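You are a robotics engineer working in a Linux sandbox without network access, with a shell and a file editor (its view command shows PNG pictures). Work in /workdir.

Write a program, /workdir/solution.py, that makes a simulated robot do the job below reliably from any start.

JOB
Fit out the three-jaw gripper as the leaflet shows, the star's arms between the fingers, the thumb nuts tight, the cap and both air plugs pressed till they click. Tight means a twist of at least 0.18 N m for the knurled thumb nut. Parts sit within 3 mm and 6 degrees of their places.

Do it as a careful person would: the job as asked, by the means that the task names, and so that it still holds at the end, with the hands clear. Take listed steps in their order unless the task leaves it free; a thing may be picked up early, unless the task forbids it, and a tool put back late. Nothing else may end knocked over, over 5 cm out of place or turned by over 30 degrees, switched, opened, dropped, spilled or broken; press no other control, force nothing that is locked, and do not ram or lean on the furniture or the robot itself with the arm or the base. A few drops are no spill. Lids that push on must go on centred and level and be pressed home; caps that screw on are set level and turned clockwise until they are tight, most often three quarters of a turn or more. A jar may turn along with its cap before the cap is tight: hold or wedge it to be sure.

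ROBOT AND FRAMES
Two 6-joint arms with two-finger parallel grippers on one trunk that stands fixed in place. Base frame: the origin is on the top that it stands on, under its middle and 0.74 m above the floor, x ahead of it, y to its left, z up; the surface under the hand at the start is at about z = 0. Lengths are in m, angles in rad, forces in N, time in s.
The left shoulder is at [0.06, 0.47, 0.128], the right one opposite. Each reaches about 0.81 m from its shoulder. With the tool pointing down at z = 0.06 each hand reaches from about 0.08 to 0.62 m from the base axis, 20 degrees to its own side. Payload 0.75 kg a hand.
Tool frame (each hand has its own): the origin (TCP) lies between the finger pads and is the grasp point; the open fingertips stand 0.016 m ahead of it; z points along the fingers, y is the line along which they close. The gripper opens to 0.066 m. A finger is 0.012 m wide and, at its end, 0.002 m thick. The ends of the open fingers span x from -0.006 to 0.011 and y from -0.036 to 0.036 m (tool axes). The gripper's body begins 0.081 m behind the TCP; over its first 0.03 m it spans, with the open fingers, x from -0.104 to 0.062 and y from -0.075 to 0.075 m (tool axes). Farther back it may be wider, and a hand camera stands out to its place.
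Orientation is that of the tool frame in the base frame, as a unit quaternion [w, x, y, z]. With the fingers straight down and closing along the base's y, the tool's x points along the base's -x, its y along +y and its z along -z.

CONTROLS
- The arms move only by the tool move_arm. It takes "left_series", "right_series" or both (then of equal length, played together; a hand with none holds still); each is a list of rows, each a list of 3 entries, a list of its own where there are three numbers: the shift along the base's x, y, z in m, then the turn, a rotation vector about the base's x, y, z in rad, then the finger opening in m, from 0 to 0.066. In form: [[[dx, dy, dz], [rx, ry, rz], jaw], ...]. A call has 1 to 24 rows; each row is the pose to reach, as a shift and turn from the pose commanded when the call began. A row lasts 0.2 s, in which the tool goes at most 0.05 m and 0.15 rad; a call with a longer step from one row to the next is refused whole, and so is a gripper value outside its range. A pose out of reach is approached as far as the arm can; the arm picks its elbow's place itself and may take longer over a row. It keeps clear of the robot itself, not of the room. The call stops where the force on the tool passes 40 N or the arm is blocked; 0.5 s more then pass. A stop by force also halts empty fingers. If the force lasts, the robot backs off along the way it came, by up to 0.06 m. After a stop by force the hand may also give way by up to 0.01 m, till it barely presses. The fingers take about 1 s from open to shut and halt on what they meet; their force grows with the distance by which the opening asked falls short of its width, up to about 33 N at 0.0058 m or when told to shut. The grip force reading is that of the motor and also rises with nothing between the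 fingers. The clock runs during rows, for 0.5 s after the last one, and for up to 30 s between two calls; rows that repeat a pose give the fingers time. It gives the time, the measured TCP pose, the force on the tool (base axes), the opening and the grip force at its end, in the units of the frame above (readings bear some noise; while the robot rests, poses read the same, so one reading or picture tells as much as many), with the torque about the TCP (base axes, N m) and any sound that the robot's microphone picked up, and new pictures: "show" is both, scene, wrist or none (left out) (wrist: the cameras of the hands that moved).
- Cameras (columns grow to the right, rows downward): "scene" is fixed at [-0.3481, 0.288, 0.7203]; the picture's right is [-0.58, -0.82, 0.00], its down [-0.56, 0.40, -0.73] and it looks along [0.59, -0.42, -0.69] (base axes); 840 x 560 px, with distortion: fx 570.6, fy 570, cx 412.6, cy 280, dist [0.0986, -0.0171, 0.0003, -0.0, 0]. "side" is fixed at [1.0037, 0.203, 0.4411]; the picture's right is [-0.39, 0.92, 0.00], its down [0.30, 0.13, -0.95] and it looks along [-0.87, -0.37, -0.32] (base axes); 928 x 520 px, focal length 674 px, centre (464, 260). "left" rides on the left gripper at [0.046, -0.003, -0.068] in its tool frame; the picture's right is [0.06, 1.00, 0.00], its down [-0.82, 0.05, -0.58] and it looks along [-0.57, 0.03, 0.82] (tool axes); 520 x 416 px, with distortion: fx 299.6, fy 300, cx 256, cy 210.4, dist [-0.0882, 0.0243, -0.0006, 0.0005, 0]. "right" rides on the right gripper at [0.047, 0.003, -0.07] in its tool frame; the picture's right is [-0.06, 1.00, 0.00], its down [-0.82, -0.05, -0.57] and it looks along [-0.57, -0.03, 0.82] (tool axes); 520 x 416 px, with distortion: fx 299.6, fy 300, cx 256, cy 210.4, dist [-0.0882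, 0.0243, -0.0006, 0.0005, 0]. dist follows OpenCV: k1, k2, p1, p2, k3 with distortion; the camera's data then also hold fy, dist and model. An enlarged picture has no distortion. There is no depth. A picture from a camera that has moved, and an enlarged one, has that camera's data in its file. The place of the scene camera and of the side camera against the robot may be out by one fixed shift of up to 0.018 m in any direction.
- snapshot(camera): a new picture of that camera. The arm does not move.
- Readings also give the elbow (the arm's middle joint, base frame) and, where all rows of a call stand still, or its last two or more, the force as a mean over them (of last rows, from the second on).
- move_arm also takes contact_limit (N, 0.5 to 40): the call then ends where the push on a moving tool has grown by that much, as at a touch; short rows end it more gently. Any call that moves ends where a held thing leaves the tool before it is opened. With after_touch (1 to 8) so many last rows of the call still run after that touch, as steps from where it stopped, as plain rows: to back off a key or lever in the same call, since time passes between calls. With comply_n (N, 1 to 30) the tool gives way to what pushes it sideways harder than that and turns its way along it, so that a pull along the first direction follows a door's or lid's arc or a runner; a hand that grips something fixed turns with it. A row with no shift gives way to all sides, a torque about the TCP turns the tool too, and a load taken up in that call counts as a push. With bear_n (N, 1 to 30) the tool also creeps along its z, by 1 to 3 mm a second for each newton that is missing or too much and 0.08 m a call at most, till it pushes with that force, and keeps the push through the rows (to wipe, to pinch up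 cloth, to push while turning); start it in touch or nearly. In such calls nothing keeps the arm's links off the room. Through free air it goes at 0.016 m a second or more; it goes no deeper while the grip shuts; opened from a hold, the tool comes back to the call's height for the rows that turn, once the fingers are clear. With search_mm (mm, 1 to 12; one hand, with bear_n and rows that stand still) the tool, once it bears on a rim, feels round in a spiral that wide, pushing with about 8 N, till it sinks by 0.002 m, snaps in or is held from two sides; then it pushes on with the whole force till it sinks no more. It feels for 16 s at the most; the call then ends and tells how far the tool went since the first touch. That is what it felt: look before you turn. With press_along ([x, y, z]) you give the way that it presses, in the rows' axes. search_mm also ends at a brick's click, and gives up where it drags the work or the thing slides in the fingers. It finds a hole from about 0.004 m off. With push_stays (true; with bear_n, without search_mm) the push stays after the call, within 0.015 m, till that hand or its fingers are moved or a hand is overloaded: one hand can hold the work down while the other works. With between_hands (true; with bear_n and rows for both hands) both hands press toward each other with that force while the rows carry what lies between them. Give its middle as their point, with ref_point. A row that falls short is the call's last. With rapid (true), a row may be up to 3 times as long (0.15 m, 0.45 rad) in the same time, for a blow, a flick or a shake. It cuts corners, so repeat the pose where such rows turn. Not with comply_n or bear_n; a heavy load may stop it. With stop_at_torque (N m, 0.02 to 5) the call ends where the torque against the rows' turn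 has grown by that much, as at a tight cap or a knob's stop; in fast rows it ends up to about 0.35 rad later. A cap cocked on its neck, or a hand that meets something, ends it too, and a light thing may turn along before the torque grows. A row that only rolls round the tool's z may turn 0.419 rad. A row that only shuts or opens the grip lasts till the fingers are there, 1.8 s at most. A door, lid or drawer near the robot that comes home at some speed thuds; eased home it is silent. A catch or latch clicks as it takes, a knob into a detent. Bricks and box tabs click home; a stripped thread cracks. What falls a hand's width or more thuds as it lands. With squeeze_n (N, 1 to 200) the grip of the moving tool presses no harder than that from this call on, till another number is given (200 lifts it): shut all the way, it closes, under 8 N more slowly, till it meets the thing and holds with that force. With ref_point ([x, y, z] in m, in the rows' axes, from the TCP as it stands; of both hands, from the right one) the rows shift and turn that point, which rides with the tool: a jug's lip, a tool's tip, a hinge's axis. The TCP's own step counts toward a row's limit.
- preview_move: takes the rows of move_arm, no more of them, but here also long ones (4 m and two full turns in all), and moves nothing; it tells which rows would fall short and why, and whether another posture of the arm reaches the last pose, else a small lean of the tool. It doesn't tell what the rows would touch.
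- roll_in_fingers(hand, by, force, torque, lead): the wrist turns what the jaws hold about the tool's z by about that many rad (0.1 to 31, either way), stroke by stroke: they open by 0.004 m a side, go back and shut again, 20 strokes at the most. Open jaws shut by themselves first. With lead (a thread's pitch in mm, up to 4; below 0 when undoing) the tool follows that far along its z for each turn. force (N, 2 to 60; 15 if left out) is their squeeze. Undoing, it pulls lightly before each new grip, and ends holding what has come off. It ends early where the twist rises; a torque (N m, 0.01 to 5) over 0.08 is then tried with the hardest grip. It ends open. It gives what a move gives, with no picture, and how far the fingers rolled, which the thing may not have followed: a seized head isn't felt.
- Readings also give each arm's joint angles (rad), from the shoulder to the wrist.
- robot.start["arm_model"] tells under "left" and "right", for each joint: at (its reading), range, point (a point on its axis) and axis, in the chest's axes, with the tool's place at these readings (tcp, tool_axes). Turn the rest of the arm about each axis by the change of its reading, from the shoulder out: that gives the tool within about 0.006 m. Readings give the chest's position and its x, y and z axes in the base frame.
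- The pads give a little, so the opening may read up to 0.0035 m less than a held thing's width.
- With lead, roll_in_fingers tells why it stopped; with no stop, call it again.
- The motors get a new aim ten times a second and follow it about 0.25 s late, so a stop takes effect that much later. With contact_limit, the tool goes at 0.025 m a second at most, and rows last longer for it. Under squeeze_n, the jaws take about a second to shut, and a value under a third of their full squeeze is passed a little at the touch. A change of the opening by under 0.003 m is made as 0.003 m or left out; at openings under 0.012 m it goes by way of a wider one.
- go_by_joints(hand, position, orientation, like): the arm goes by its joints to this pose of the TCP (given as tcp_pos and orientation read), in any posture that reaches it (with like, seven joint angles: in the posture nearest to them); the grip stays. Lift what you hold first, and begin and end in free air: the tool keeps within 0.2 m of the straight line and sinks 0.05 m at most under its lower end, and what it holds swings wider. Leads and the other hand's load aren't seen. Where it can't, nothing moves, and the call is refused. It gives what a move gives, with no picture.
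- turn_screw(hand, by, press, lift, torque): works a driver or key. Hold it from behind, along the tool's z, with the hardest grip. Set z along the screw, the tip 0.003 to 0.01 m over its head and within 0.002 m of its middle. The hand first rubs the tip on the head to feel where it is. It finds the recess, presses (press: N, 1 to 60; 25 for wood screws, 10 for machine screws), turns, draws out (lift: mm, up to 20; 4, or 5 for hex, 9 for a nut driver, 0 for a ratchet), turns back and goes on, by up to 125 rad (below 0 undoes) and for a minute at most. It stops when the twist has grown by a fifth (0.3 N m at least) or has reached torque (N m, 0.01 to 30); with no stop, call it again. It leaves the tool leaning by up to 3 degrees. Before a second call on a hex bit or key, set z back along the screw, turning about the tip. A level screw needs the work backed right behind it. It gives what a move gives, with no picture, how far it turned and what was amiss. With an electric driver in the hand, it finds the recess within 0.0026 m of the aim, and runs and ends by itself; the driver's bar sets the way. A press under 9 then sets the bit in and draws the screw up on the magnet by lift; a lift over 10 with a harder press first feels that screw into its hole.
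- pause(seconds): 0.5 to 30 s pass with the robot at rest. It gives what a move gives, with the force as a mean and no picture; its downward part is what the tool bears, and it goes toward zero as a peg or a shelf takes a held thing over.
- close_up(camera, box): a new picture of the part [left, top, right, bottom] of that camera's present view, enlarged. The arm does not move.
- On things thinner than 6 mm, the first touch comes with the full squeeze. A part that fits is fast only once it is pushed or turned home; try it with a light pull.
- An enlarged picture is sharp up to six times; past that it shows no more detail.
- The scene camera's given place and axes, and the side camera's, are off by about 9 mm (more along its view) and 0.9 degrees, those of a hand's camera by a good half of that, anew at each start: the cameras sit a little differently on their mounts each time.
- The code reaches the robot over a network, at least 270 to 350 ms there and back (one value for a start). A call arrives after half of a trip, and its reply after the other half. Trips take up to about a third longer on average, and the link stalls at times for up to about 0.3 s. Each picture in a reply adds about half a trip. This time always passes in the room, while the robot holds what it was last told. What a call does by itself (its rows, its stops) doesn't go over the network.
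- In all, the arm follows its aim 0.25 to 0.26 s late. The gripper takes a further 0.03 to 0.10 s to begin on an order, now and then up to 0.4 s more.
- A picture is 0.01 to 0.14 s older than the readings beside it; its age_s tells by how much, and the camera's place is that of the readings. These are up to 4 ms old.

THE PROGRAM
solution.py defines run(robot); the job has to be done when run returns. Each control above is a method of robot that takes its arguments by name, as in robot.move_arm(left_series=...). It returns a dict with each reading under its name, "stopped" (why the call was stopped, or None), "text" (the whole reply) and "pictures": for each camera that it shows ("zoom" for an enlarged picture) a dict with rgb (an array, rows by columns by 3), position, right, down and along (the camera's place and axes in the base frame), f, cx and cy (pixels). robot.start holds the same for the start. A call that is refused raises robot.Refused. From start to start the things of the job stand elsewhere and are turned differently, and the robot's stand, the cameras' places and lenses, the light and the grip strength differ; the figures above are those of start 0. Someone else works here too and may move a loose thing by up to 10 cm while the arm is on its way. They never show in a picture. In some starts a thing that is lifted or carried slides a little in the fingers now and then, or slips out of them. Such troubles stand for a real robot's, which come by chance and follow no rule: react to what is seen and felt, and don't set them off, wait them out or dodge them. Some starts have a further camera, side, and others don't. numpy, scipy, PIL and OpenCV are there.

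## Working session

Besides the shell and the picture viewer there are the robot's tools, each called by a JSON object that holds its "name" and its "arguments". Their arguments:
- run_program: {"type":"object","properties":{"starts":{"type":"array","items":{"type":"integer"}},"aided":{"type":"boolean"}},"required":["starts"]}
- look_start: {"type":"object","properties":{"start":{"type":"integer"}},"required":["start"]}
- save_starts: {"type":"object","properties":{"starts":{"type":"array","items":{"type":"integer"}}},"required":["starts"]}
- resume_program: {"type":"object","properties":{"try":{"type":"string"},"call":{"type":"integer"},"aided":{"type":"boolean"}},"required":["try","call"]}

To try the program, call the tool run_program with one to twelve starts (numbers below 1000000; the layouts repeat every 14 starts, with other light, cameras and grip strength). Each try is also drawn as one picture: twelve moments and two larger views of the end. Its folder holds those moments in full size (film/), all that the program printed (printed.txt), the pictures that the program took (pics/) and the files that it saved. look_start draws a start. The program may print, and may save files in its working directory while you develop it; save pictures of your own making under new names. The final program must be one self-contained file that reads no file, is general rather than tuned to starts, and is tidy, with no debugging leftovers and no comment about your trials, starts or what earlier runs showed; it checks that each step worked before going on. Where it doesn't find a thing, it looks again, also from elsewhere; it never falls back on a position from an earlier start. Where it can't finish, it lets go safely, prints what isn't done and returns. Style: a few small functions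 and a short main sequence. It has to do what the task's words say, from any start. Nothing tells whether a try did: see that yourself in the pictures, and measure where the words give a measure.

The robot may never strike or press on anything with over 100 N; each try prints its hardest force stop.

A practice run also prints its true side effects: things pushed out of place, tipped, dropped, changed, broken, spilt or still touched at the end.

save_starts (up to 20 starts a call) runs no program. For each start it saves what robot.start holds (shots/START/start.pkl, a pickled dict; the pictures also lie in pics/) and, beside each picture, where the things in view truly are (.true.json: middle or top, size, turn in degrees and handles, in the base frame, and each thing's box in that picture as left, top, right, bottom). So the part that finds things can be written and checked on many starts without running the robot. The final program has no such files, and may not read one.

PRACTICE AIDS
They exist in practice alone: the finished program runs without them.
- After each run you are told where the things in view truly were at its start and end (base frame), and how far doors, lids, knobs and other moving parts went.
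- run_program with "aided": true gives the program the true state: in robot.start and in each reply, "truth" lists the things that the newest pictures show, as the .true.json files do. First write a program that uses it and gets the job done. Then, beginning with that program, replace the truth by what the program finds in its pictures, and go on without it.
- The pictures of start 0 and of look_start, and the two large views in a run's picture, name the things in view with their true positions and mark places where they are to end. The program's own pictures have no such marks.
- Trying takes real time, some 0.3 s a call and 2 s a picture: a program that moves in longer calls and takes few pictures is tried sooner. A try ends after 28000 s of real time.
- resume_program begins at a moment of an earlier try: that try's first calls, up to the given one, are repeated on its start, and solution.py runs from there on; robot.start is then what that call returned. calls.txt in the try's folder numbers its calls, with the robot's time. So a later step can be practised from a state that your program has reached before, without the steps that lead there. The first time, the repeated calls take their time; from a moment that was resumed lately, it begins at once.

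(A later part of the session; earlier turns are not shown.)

View /workdir/tmp/sc0.png

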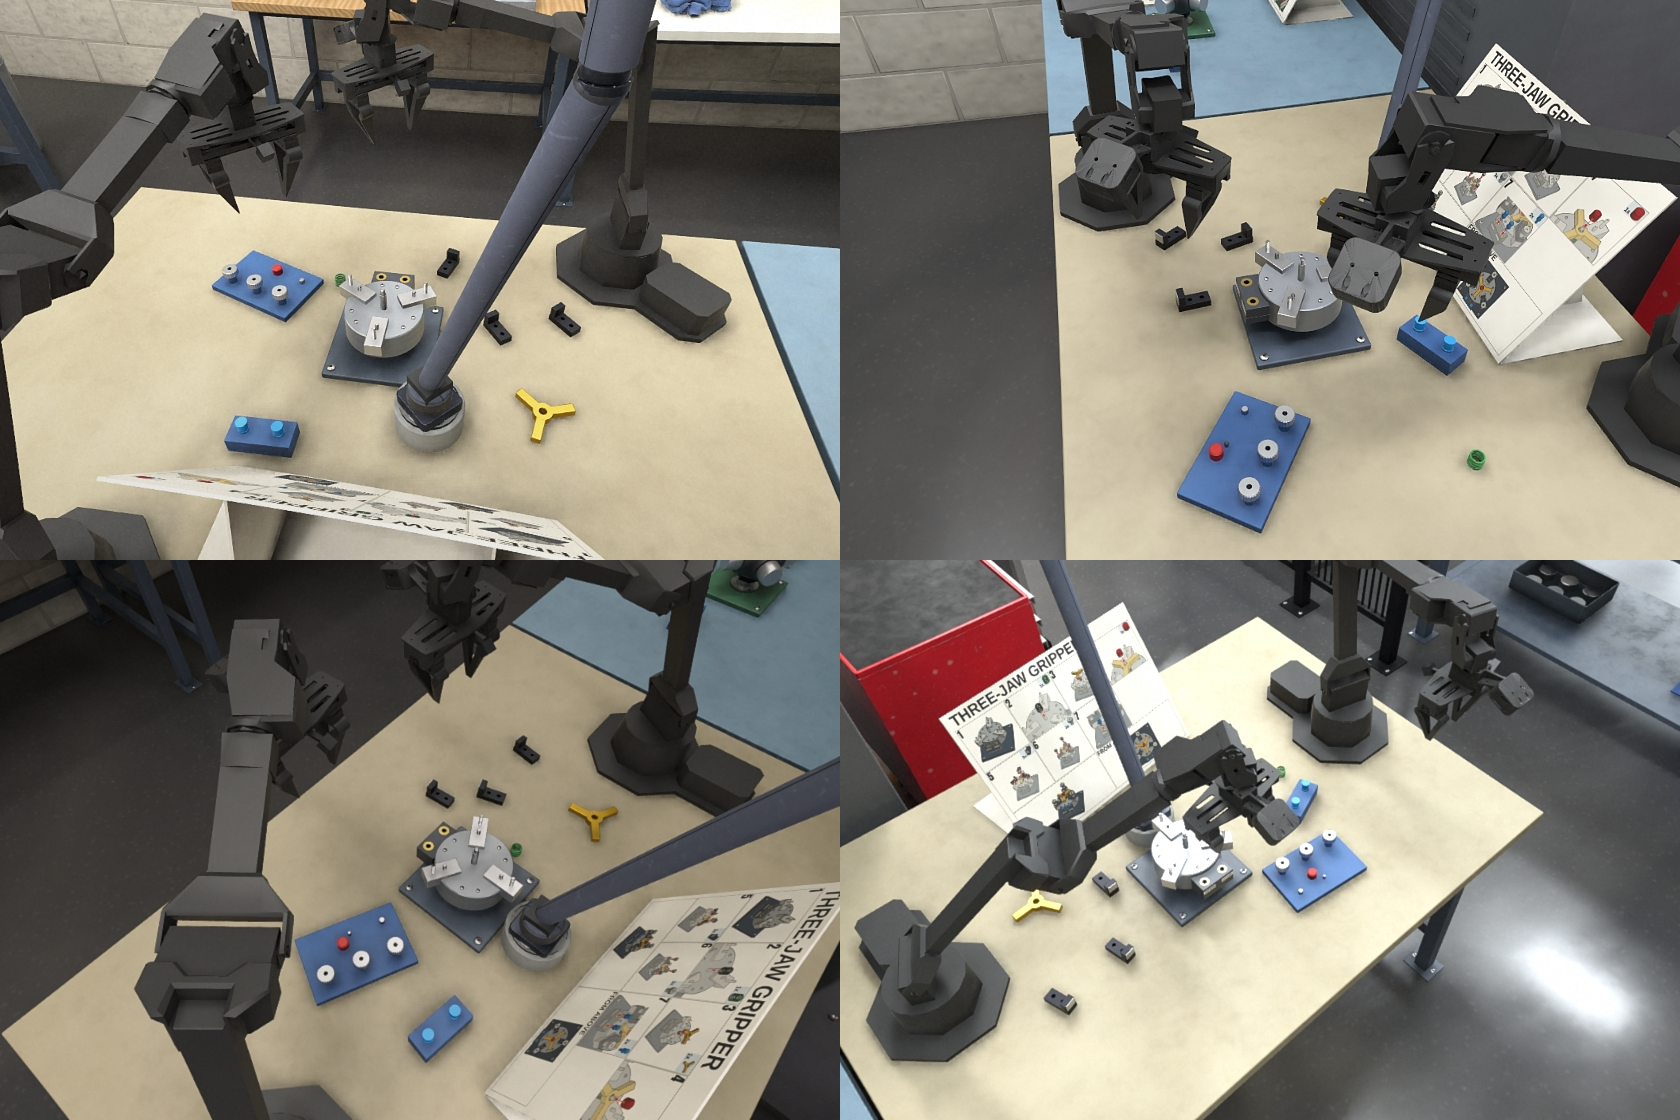

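View /workdir/tmp/sc4.png

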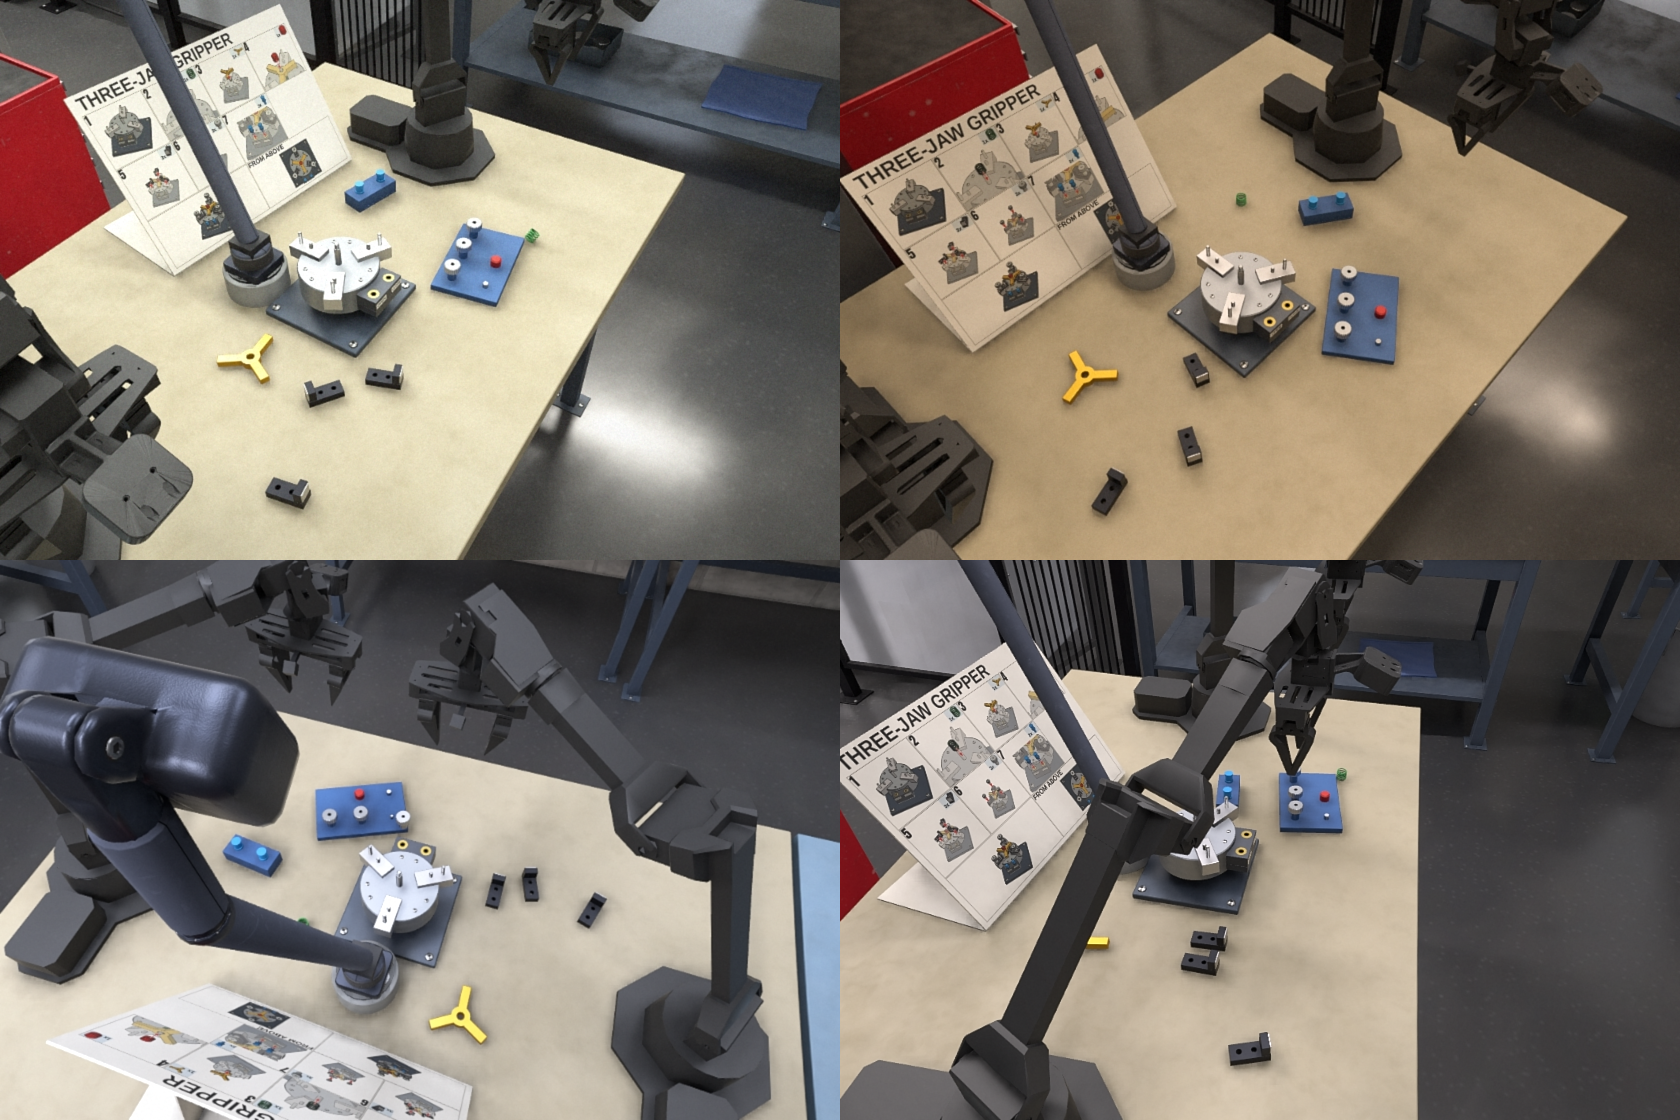

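View /workdir/tmp/sc8.png

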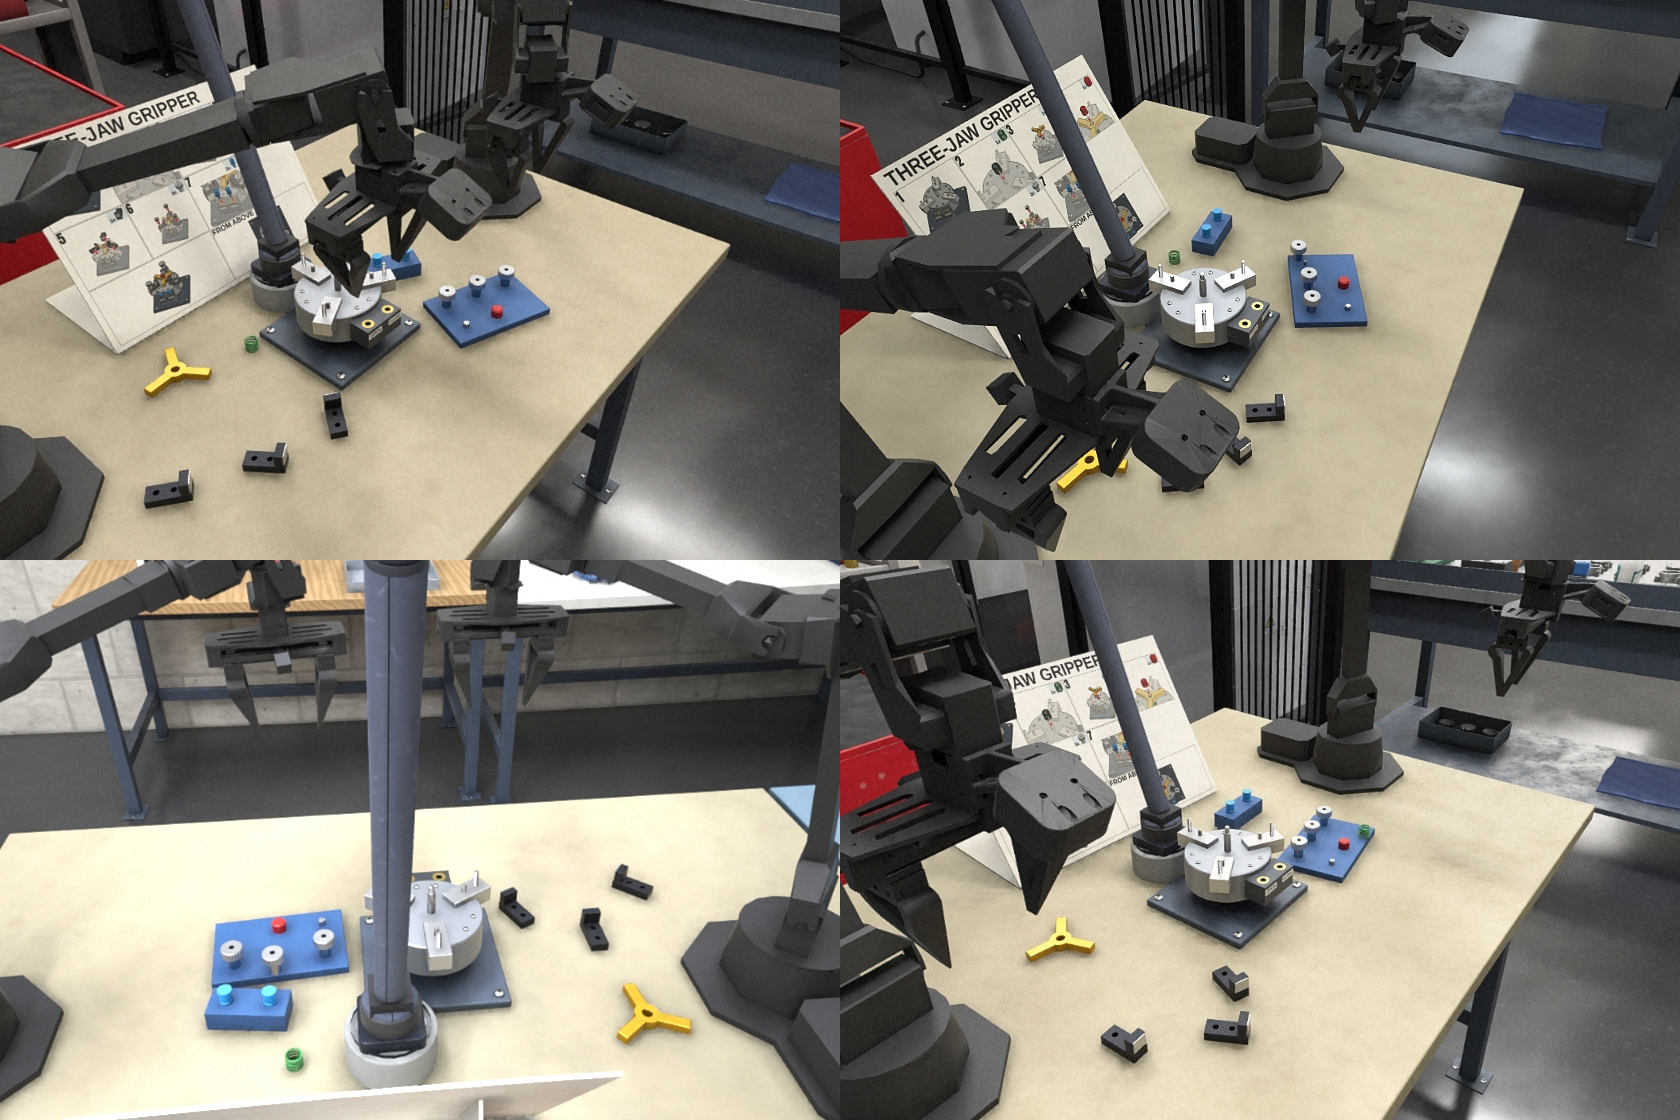

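View /workdir/tmp/sc12.png

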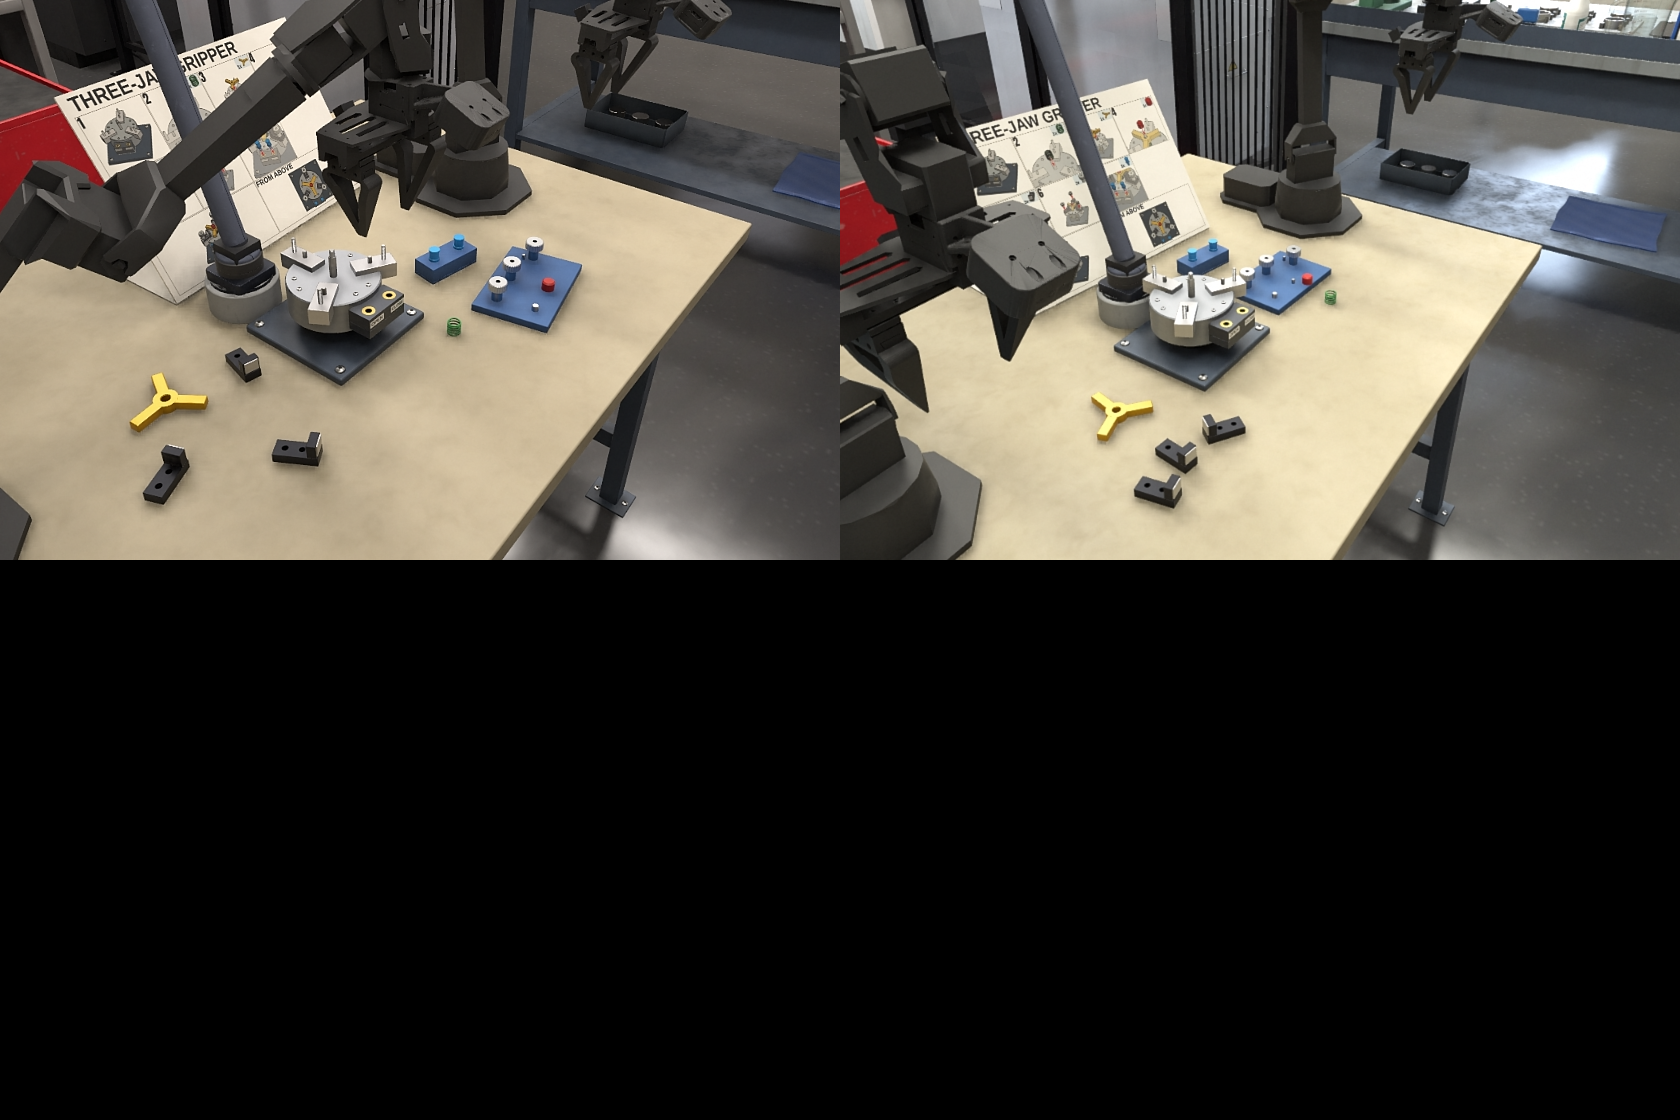

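```bash
cd /workdir; cat > tmp/dump.py <<'E'
import json,glob,pickle,sys
for i in map(int,sys.argv[1:]):
    d=pickle.load(open(f'shots/{i}/start.pkl','rb'))
    th={}
    for f in glob.glob(f'shots/{i}/pics/*.true.json'):
        for t in json.load(open(f))['things']:
            th[(t['name'],tuple(t['centre']))]=t
    print(i,list(d['pictures']),d['left_tcp_pos'],d['right_tcp_pos'],d['pictures']['scene']['position'],d['pictures'].get('side',{}).get('position'), d['arm_model']['left']['point'][1], d['arm_model']['right']['point'][1], d['chest position'])
    s=''
    for k,t in sorted(th.items()):
        s+=f"{t['name'].split()[-1]} {t['centre'][0]:.3f},{t['centre'][1]:.3f},{t['yaw']:.0f}; "
    print('   ',s)
E
python3 tmp/dump.py $(seq 0 13)
```

```text
0 ['scene', 'right', 'left', 'side'] [0.2794, 0.0792, 0.2778] [0.3167, -0.1581, 0.279] [-0.3481  0.288   0.7203] [1.0037 0.203  0.4411] [0.06, 0.47, 0.0] [0.06, -0.47, 0.0] [-0.0001, -0.0001, 0.1281]
    plug 0.095,0.187,136; plug 0.129,0.223,136; spring 0.323,-0.043,29; finger 0.015,-0.294,179; finger 0.067,-0.192,172; finger 0.239,-0.225,115; nut 0.332,0.067,114; nut 0.382,0.090,114; nut 0.432,0.113,114; leaflet -0.122,0.173,44; board 0.394,0.065,24; holder 0.112,0.205,46; star -0.080,-0.138,93; cap 0.405,0.039,114; 
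1 ['scene', 'right', 'left', 'side'] [0.3241, 0.1434, 0.2782] [0.3307, -0.1262, 0.2781] [0.7949 0.279  0.7634] [1.6066 0.6084 0.7031] [0.06, 0.47, 0.0] [0.06, -0.47, 0.0] [0.0, -0.0002, 0.1281]
    plug 0.107,0.136,163; plug 0.122,0.184,163; spring 0.260,0.273,1; finger 0.060,-0.207,-30; finger 0.114,-0.306,169; finger 0.218,-0.185,139; nut 0.347,0.050,98; nut 0.401,0.057,98; nut 0.456,0.065,98; board 0.405,0.030,8; holder 0.115,0.160,73; star -0.094,-0.088,104; cap 0.426,-0.002,32; 
2 ['scene', 'right', 'left', 'side'] [0.3297, 0.1297, 0.2778] [0.2718, -0.1018, 0.3123] [-0.0783  0.3952  0.8518] [ 0.8948 -0.8197  0.6832] [0.06, 0.47, 0.0] [0.06, -0.47, 0.0] [-0.0001, 0.0001, 0.128]
    plug 0.019,0.179,171; plug 0.027,0.229,171; spring 0.116,-0.118,45; finger 0.221,-0.188,-163; finger 0.231,-0.317,172; finger 0.290,-0.123,-175; nut 0.148,0.161,155; nut 0.172,0.211,155; nut 0.195,0.260,155; board 0.197,0.199,65; holder 0.023,0.204,81; star 0.059,-0.266,95; cap 0.217,0.206,59; 
3 ['scene', 'right', 'left', 'side'] [0.3497, 0.3874, 0.2792] [0.2893, -0.0318, 0.2703] [ 0.8012 -0.4495  1.1666] [ 0.8569 -0.4979  0.4491] [0.06, 0.47, 0.0] [0.06, -0.47, 0.0] [0.0001, 0.0, 0.128]
    plug 0.147,0.280,-157; plug 0.166,0.234,-157; spring 0.071,0.285,-165; finger 0.056,-0.143,-176; finger 0.186,-0.203,-167; finger 0.196,-0.330,-162; nut 0.256,0.114,174; nut 0.262,0.169,174; nut 0.269,0.224,174; board 0.290,0.166,84; holder 0.157,0.257,113; star 0.013,-0.252,123; cap 0.299,0.150,-171; 
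4 ['scene', 'right', 'left', 'side'] [0.3213, 0.3404, 0.3197] [0.3007, -0.4697, 0.3258] [ 0.6492 -0.5869  0.8384] [0.9629 0.8977 0.6038] [0.06, 0.47, 0.0] [0.06, -0.47, 0.0] [-0.0001, -0.0, 0.1281]
    plug 0.018,0.261,166; plug 0.030,0.309,166; spring 0.327,0.326,-147; finger 0.221,-0.121,54; finger 0.273,-0.265,-169; finger 0.278,-0.057,-160; nut 0.242,0.275,-170; nut 0.251,0.220,-170; nut 0.261,0.166,-170; board 0.279,0.225,100; holder 0.024,0.285,76; star 0.101,-0.130,66; cap 0.306,0.230,-170; 
5 ['scene', 'right', 'left', 'side'] [0.3581, 0.3416, 0.2789] [0.3006, -0.4698, 0.3263] [ 0.6226 -0.4148  0.9154] [ 0.9925 -0.9237  0.6617] [0.06, 0.47, 0.0] [0.06, -0.47, 0.0] [-0.0, 0.0, 0.1279]
    plug 0.132,0.280,145; plug 0.161,0.320,145; spring 0.016,0.219,91; finger 0.208,-0.084,159; finger 0.257,-0.293,-74; finger 0.288,-0.175,152; nut 0.276,0.196,-147; nut 0.306,0.150,-147; nut 0.335,0.104,-147; board 0.329,0.165,123; holder 0.146,0.300,55; star 0.100,-0.196,135; cap 0.353,0.181,-147; 
6 ['scene', 'right', 'left', 'side'] [0.3058, 0.1788, 0.279] [0.2834, -0.0626, 0.2775] [-0.2447 -0.1631  0.8577] [0.401  0.743  0.4303] [0.06, 0.47, 0.0] [0.06, -0.47, 0.0] [-0.0001, -0.0001, 0.128]
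    plug 0.144,0.238,173; plug 0.151,0.288,173; spring 0.054,0.130,72; finger 0.206,-0.155,-179; finger 0.220,-0.312,162; finger 0.237,-0.209,-162; nut 0.251,0.159,-156; nut 0.274,0.109,-156; nut 0.287,0.034,-47; board 0.299,0.121,114; holder 0.147,0.263,83; star -0.001,-0.152,92; cap 0.325,0.132,-156; 
7 ['scene', 'right', 'left', 'side'] [0.2967, 0.1939, 0.3196] [0.2877, -0.0366, 0.2772] [ 0.3454 -0.7103  0.7228] [1.1954 0.7048 0.4182] [0.06, 0.47, 0.0] [0.06, -0.47, 0.0] [-0.0001, 0.0, 0.1278]
    plug 0.136,0.206,-170; plug 0.145,0.157,-170; spring 0.341,0.294,7; finger 0.188,-0.199,180; finger 0.190,-0.156,-177; finger 0.284,-0.316,-160; nut 0.252,0.250,-170; nut 0.265,0.185,53; nut 0.272,0.142,-170; board 0.290,0.201,100; holder 0.141,0.181,100; star 0.011,-0.196,101; cap 0.317,0.206,-170; 
8 ['scene', 'right', 'left', 'side'] [0.3275, 0.1361, 0.278] [0.329, -0.1305, 0.2776] [ 0.7028 -0.5369  0.6985] [0.7216 0.9178 0.6686] [0.06, 0.47, 0.0] [0.06, -0.47, 0.0] [0.0002, -0.0001, 0.1279]
    plug 0.085,0.126,151; plug 0.109,0.170,151; spring 0.061,-0.117,140; finger 0.183,-0.336,-129; finger 0.233,-0.238,-144; finger 0.252,-0.138,-35; nut 0.224,0.131,159; nut 0.244,0.183,159; nut 0.263,0.234,159; board 0.270,0.173,69; holder 0.097,0.148,61; star 0.032,-0.212,126; cap 0.296,0.163,159; 
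9 ['scene', 'right', 'left', 'side'] [0.2815, 0.2156, 0.3008] [0.3008, -0.4698, 0.3264] [ 0.5431 -0.691   0.7909] [0.557  0.9598 0.695 ] [0.06, 0.47, 0.0] [0.06, -0.47, 0.0] [0.0001, 0.0, 0.1279]
    plug 0.030,0.231,-174; plug 0.035,0.182,-174; spring 0.004,0.124,-96; finger 0.231,-0.246,-148; finger 0.263,-0.176,160; finger 0.278,-0.108,-150; nut 0.193,0.207,-39; nut 0.235,0.149,-153; nut 0.260,0.100,-153; board 0.260,0.162,117; holder 0.032,0.206,96; star 0.112,-0.282,-13; cap 0.285,0.174,-153; 
10 ['scene', 'right', 'left', 'side'] [0.2741, 0.0954, 0.2779] [0.3147, -0.1629, 0.278] [-0.5389  0.034   0.6613] [ 0.6762 -0.7043  0.5599] [0.06, 0.47, 0.0] [0.06, -0.47, 0.0] [-0.0001, -0.0001, 0.128]
    plug 0.067,0.132,171; plug 0.074,0.181,171; spring -0.003,0.105,-102; finger 0.158,-0.276,-180; finger 0.210,-0.186,-155; finger 0.247,-0.359,-132; nut 0.130,0.131,160; nut 0.145,0.180,-176; nut 0.152,0.071,-176; board 0.176,0.127,94; holder 0.070,0.157,81; star 0.014,-0.301,-24; cap 0.204,0.129,-176; 
11 ['scene', 'right', 'left', 'side'] [0.378, 0.3444, 0.2794] [0.3, -0.47, 0.3262] [ 0.6662 -0.6654  0.628 ] [0.9305 0.8799 0.4487] [0.06, 0.47, 0.0] [0.06, -0.47, 0.0] [0.0001, -0.0, 0.128]
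    plug 0.003,0.213,-178; plug 0.005,0.163,-178; spring 0.219,0.246,-16; finger 0.214,-0.301,-179; finger 0.251,-0.156,161; finger 0.297,-0.220,-152; nut 0.145,0.240,-170; nut 0.155,0.186,-170; nut 0.165,0.132,-170; board 0.183,0.191,100; star 0.027,-0.221,108; cap 0.210,0.196,-170; 
12 ['scene', 'right', 'left', 'side'] [0.3282, 0.3533, 0.2792] [0.2881, -0.0352, 0.2771] [ 0.7089 -0.5179  0.6549] [ 1.227  -1.1899  0.4915] [0.06, 0.47, 0.0] [0.06, -0.47, 0.0] [-0.0001, 0.0001, 0.1281]
    plug 0.167,0.218,169; plug 0.177,0.267,169; spring 0.268,0.126,30; finger 0.100,-0.094,167; finger 0.171,-0.261,-68; finger 0.254,-0.154,-150; nut 0.270,0.329,-5; nut 0.271,0.264,-169; nut 0.281,0.210,-169; board 0.298,0.269,101; holder 0.172,0.242,79; star 0.078,-0.200,5; cap 0.326,0.275,-169; 
13 ['scene', 'right', 'left', 'side'] [0.3225, 0.3153, 0.326] [0.3005, -0.4699, 0.3266] [ 0.6779 -0.6909  0.6432] [0.9399 0.8498 0.579 ] [0.06, 0.47, 0.0] [0.06, -0.47, 0.0] [-0.0001, 0.0001, 0.1279]
    plug 0.007,0.155,170; plug 0.016,0.204,170; spring 0.254,0.206,92; finger 0.265,-0.213,175; finger 0.283,-0.269,-167; finger 0.287,-0.145,57; nut 0.124,0.153,177; nut 0.126,0.208,177; nut 0.148,0.263,141; board 0.154,0.207,87; star 0.157,-0.190,140; cap 0.201,0.220,-97; 
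```

```bash
cd /workdir; cat > solution.py <<'E'
import numpy as np, cv2
def sv(n,p): cv2.imwrite(n, p['rgb'][:,:,::-1])
def run(robot):
    print([k for k in dir(robot) if not k.startswith('_')])
    print(robot.start.get('truth'))
    boxes=[[60,0,360,280],[60,80,170,190],[140,50,250,160],[200,30,310,140],[230,10,340,120],[110,140,220,250],[220,90,330,200],[250,120,360,230],[160,170,270,280],[260,210,420,360],[290,220,400,320]]
    for i,b in enumerate(boxes):
        r=robot.close_up(camera='scene',box=b)
        p=r['pictures']['zoom']
        print(b,{a:(v.shape if a=='rgb' else v) for a,v in p.items()})
        sv(f'z{i}.png',p)
    print(r)
E
```

```text
(no output)
```

{"name": "run_program", "arguments": {"starts": [4], "aided": true}}

```text
start 4: the program ran to its end; ended at 5 s after 11 calls; force stops 0; side effects: none; picture: runs/002_start4/film.png
truly, at the start (base frame, m): green spring middle [0.327, 0.326, 0.013], turned -147.0 degrees; pusher star middle [0.101, -0.13, 0.006], turned 66.0 degrees; gripper finger middle [0.278, -0.057, 0.015], turned -160.0 degrees; gripper finger middle [0.221, -0.121, 0.015], turned 54.0 degrees; gripper finger middle [0.273, -0.265, 0.015], turned -169.0 degrees; red cap middle [0.306, 0.23, 0.019], turned -170.0 degrees; knurled thumb nut middle [0.261, 0.166, 0.027], turned -170.0 degrees; knurled thumb nut middle [0.251, 0.22, 0.027], turned -170.0 degrees; knurled thumb nut middle [0.242, 0.275, 0.027], turned -170.0 degrees; blue air plug middle [0.018, 0.261, 0.027], turned 166.0 degrees; blue air plug middle [0.03, 0.309, 0.027], turned 166.0 degrees; parts board middle [0.279, 0.225, 0.01], turned 100.0 degrees; plug holder middle [0.024, 0.285, 0.013], turned 76.0 degrees
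truly, at the end (base frame, m): green spring middle [0.327, 0.326, 0.013], turned -147.0 degrees; pusher star middle [0.101, -0.13, 0.006], turned 66.0 degrees; gripper finger middle [0.278, -0.057, 0.015], turned -160.0 degrees; gripper finger middle [0.221, -0.121, 0.015], turned 54.0 degrees; gripper finger middle [0.273, -0.265, 0.015], turned -169.0 degrees; red cap middle [0.306, 0.23, 0.019], turned -170.0 degrees; knurled thumb nut middle [0.261, 0.166, 0.027], turned -170.0 degrees; knurled thumb nut middle [0.251, 0.22, 0.027], turned -170.0 degrees; knurled thumb nut middle [0.242, 0.275, 0.027], turned -170.0 degrees; blue air plug middle [0.018, 0.261, 0.027], turned 166.0 degrees; blue air plug middle [0.03, 0.309, 0.027], turned 166.0 degrees; parts board middle [0.279, 0.225, 0.01], turned 100.0 degrees; plug holder middle [0.024, 0.285, 0.013], turned 76.0 degrees
, 'tilt': 0, 'foot_top_z': [0.0, 0.03]}, {'name': 'red cap', 'centre': [0.306, 0.23, 0.019], 'size': [0.018, 0.018, 0.014], 'yaw': -170.0, 'tilt': 0, 'foot_top_z': [0.012, 0.026]}, {'name': 'knurled thumb nut', 'centre': [0.261, 0.166, 0.027], 'size': [0.026, 0.026, 0.03], 'yaw': -170.0, 'tilt': 0, 'foot_top_z': [0.012, 0.042]}, {'name': 'knurled thumb nut', 'centre': [0.251, 0.22, 0.027], 'size': [0.026, 0.026, 0.03], 'yaw': -170.0, 'tilt': 0, 'foot_top_z': [0.012, 0.042]}, {'name': 'knurled thumb nut', 'centre': [0.242, 0.275, 0.027], 'size': [0.026, 0.026, 0.03], 'yaw': -170.0, 'tilt': 0, 'foot_top_z': [0.012, 0.042]}, {'name': 'blue air plug', 'centre': [0.018, 0.261, 0.027], 'size': [0.016, 0.016, 0.034], 'yaw': 166.0, 'tilt': 0, 'foot_top_z': [0.01, 0.044]}, {'name': 'blue air plug', 'centre': [0.03, 0.309, 0.027], 'size': [0.016, 0.016, 0.034], 'yaw': 166.0, 'tilt': 0, 'foot_top_z': [0.01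, 0.044]}, {'name': 'parts board', 'centre': [0.279, 0.225, 0.01], 'size': [0.164, 0.11, 0.02], 'yaw': 100.0, 'tilt': 0, 'foot_top_z': [0.0, 0.02]}, {'name': 'plug holder', 'centre': [0.024, 0.285, 0.013], 'size': [0.09, 0.04, 0.026], 'yaw': 76.0, 'tilt': 0, 'foot_top_z': [0.0, 0.026]}], 'pictures': {'zoom': {'position': array([ 0.6492, -0.5869,  0.8384]), 'right': array([0.8496, 0.5274, 0.    ]), 'down': array([ 0.3687, -0.5939, -0.7151]), 'along': array([-0.3771,  0.6076, -0.699 ]), 'f': 4104.3, 'cx': 800.0, 'cy': 338.3, 'age_s': 0.045, 'rgb': array([[[148, 140, 115],
        [152, 144, 120],
        [144, 138, 114],
        ...,
        [178, 169, 143],
        [176, 171, 140],
        [179, 172, 141]],

       [[154, 147, 121],
        [148, 142, 119],
        [147, 140, 116],
        ...,
        [173, 167, 140],
        [177, 172, 141],
        [181, 174, 143]],

       [[153, 146, 121],
        [147, 141, 117],
        [150, 143, 118],
        ...,
        [174, 166, 138],
        [177, 171, 142],
        [184, 174, 146]],

       ...,

       [[116, 109,  90],
        [111, 104,  84],
        [109, 102,  82],
        ...,
        [160, 151, 124],
        [164, 156, 128],
        [164, 156, 130]],

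       [[114, 108,  88],
        [112, 104,  84],
        [113, 104,  84],
        ...,
        [161, 152, 127],
        [162, 154, 126],
        [164, 156, 129]],

       [[118, 114,  93],
        [117, 112,  90],
        [114, 108,  87],
        ...,
        [162, 153, 127],
        [158, 150, 122],
        [165, 156, 130]]], shape=(564, 840, 3), dtype=uint8)}}}
```

```bash
cd /workdir; ls runs/002_start4 runs/002_start4/*/; head -c 1500 runs/002_start4/printed.txt; cat runs/002_start4/calls.txt
```

```text
runs/002_start4:
calls.txt
film
film.png
pics
printed.txt
solution.py
z0.png
z1.png
z10.png
z2.png
z3.png
z4.png
z5.png
z6.png
z7.png
z8.png
z9.png

runs/002_start4/film/:
00_0s.png
01_0s.png
02_0s.png
03_0s.png
04_0s.png
05_0s.png
06_5s.png
07_5s.png
08_5s.png
09_5s.png
10_5s.png
11_5s.png

runs/002_start4/pics/:
000_left.json
000_left.png
000_right.json
000_right.png
000_scene.json
000_scene.png
000_side.json
000_side.png
001_zoom.json
001_zoom.png
002_zoom.json
002_zoom.png
003_zoom.json
003_zoom.png
004_zoom.json
004_zoom.png
005_zoom.json
005_zoom.png
006_zoom.json
006_zoom.png
007_zoom.json
007_zoom.png
008_zoom.json
008_zoom.png
009_zoom.json
009_zoom.png
010_zoom.json
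010_zoom.png
011_zoom.json
011_zoom.png
['Refused', 'start']
[{'name': 'green spring', 'centre': [0.327, 0.326, 0.013], 'size': [0.019, 0.019, 0.018], 'yaw': -147.0, 'tilt': 38, 'foot_top_z': [-0.002, 0.027]}, {'name': 'pusher star', 'centre': [0.101, -0.13, 0.006], 'size': [0.088, 0.077, 0.012], 'yaw': 66.0, 'tilt': 0, 'foot_top_z': [0.0, 0.012]}, {'name': 'gripper finger', 'centre': [0.278, -0.057, 0.015], 'size': [0.051, 0.022, 0.03], 'yaw': -160.0, 'tilt': 0, 'foot_top_z': [0.0, 0.03]}, {'name': 'gripper finger', 'centre': [0.221, -0.121, 0.015], 'size': [0.051, 0.022, 0.03], 'yaw': 54.0, 'tilt': 0, 'foot_top_z': [0.0, 0.03]}, {'name': 'gripper finger', 'centre': [0.273, -0.265, 0.015], 'size': [0.051, 0.022, 0.03], 'yaw': -169.0, 'tilt': 0, 'foot_top_z': [0.0, 0.03]}, {'name': 'red cap', 'centre': [0.306, 0.23, 0.019], 'size': [0.018, 0.018, 0.014], 'yaw': -170.0, 'tilt': 0, 'foot_top_z': [0.012, 0.026]}, {'name': 'knurled thumb nut', 'centre': [0.261, 0.166, 0.027], 'size': [0.026, 0.026, 0.03], 'yaw': -170.0, 'tilt': 0, 'foot_top_z': [0.012, 0.042]}, {'name': 'knurled thumb nut', 'centre': [0.251, 0.22, 0.027], 'size': [0.026, 0.026, 0.03], 'yaw': -170.0, 'tilt': 0, 'foot_top_z': [0.012, 0.042]}, {'name': 'knurled thumb nut', 'centre': [0.242, 0.275, 0.027], 'size': [0.026, 0.026, 0.03], 'yaw': -170.0, 'tilt': 0, 'foot_top_z': [0.012, 0.042]}, {'name': 'blue air plug', 'centre': [0.018, 0.261, 0.027], 'size': [0.016, 0.016, 0.034], 'yaw': 166.0, 'tilt': 0, 'foot_top_z': [0.01, 0.044]}, {'name': 'blue air plu1 0.2 s close_up
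2 0.7 s close_up
3 1.1 s close_up
4 1.6 s close_up
5 2.0 s close_up
6 2.5 s close_up
7 3.0 s close_up
8 3.4 s close_up
9 3.9 s close_up
10 4.3 s close_up
11 4.8 s close_up
```

View /workdir/runs/002_start4/z0.png

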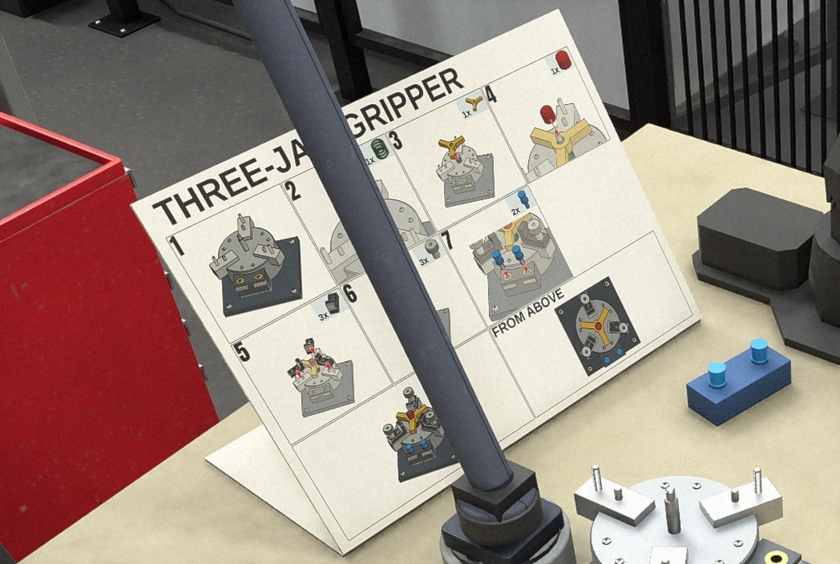

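```bash
cd /workdir; python3 -c "
import cv2,numpy as np
ims=[cv2.resize(cv2.imread(f'runs/002_start4/z{i}.png'),(560,560),interpolation=cv2.INTER_AREA) for i in [1,2,3,4,5,6,7,8,10]]
cv2.imwrite('tmp/a.png',np.vstack([np.hstack(ims[i:i+3]) for i in (0,3,6)]))"
```

```text
(no output)
```

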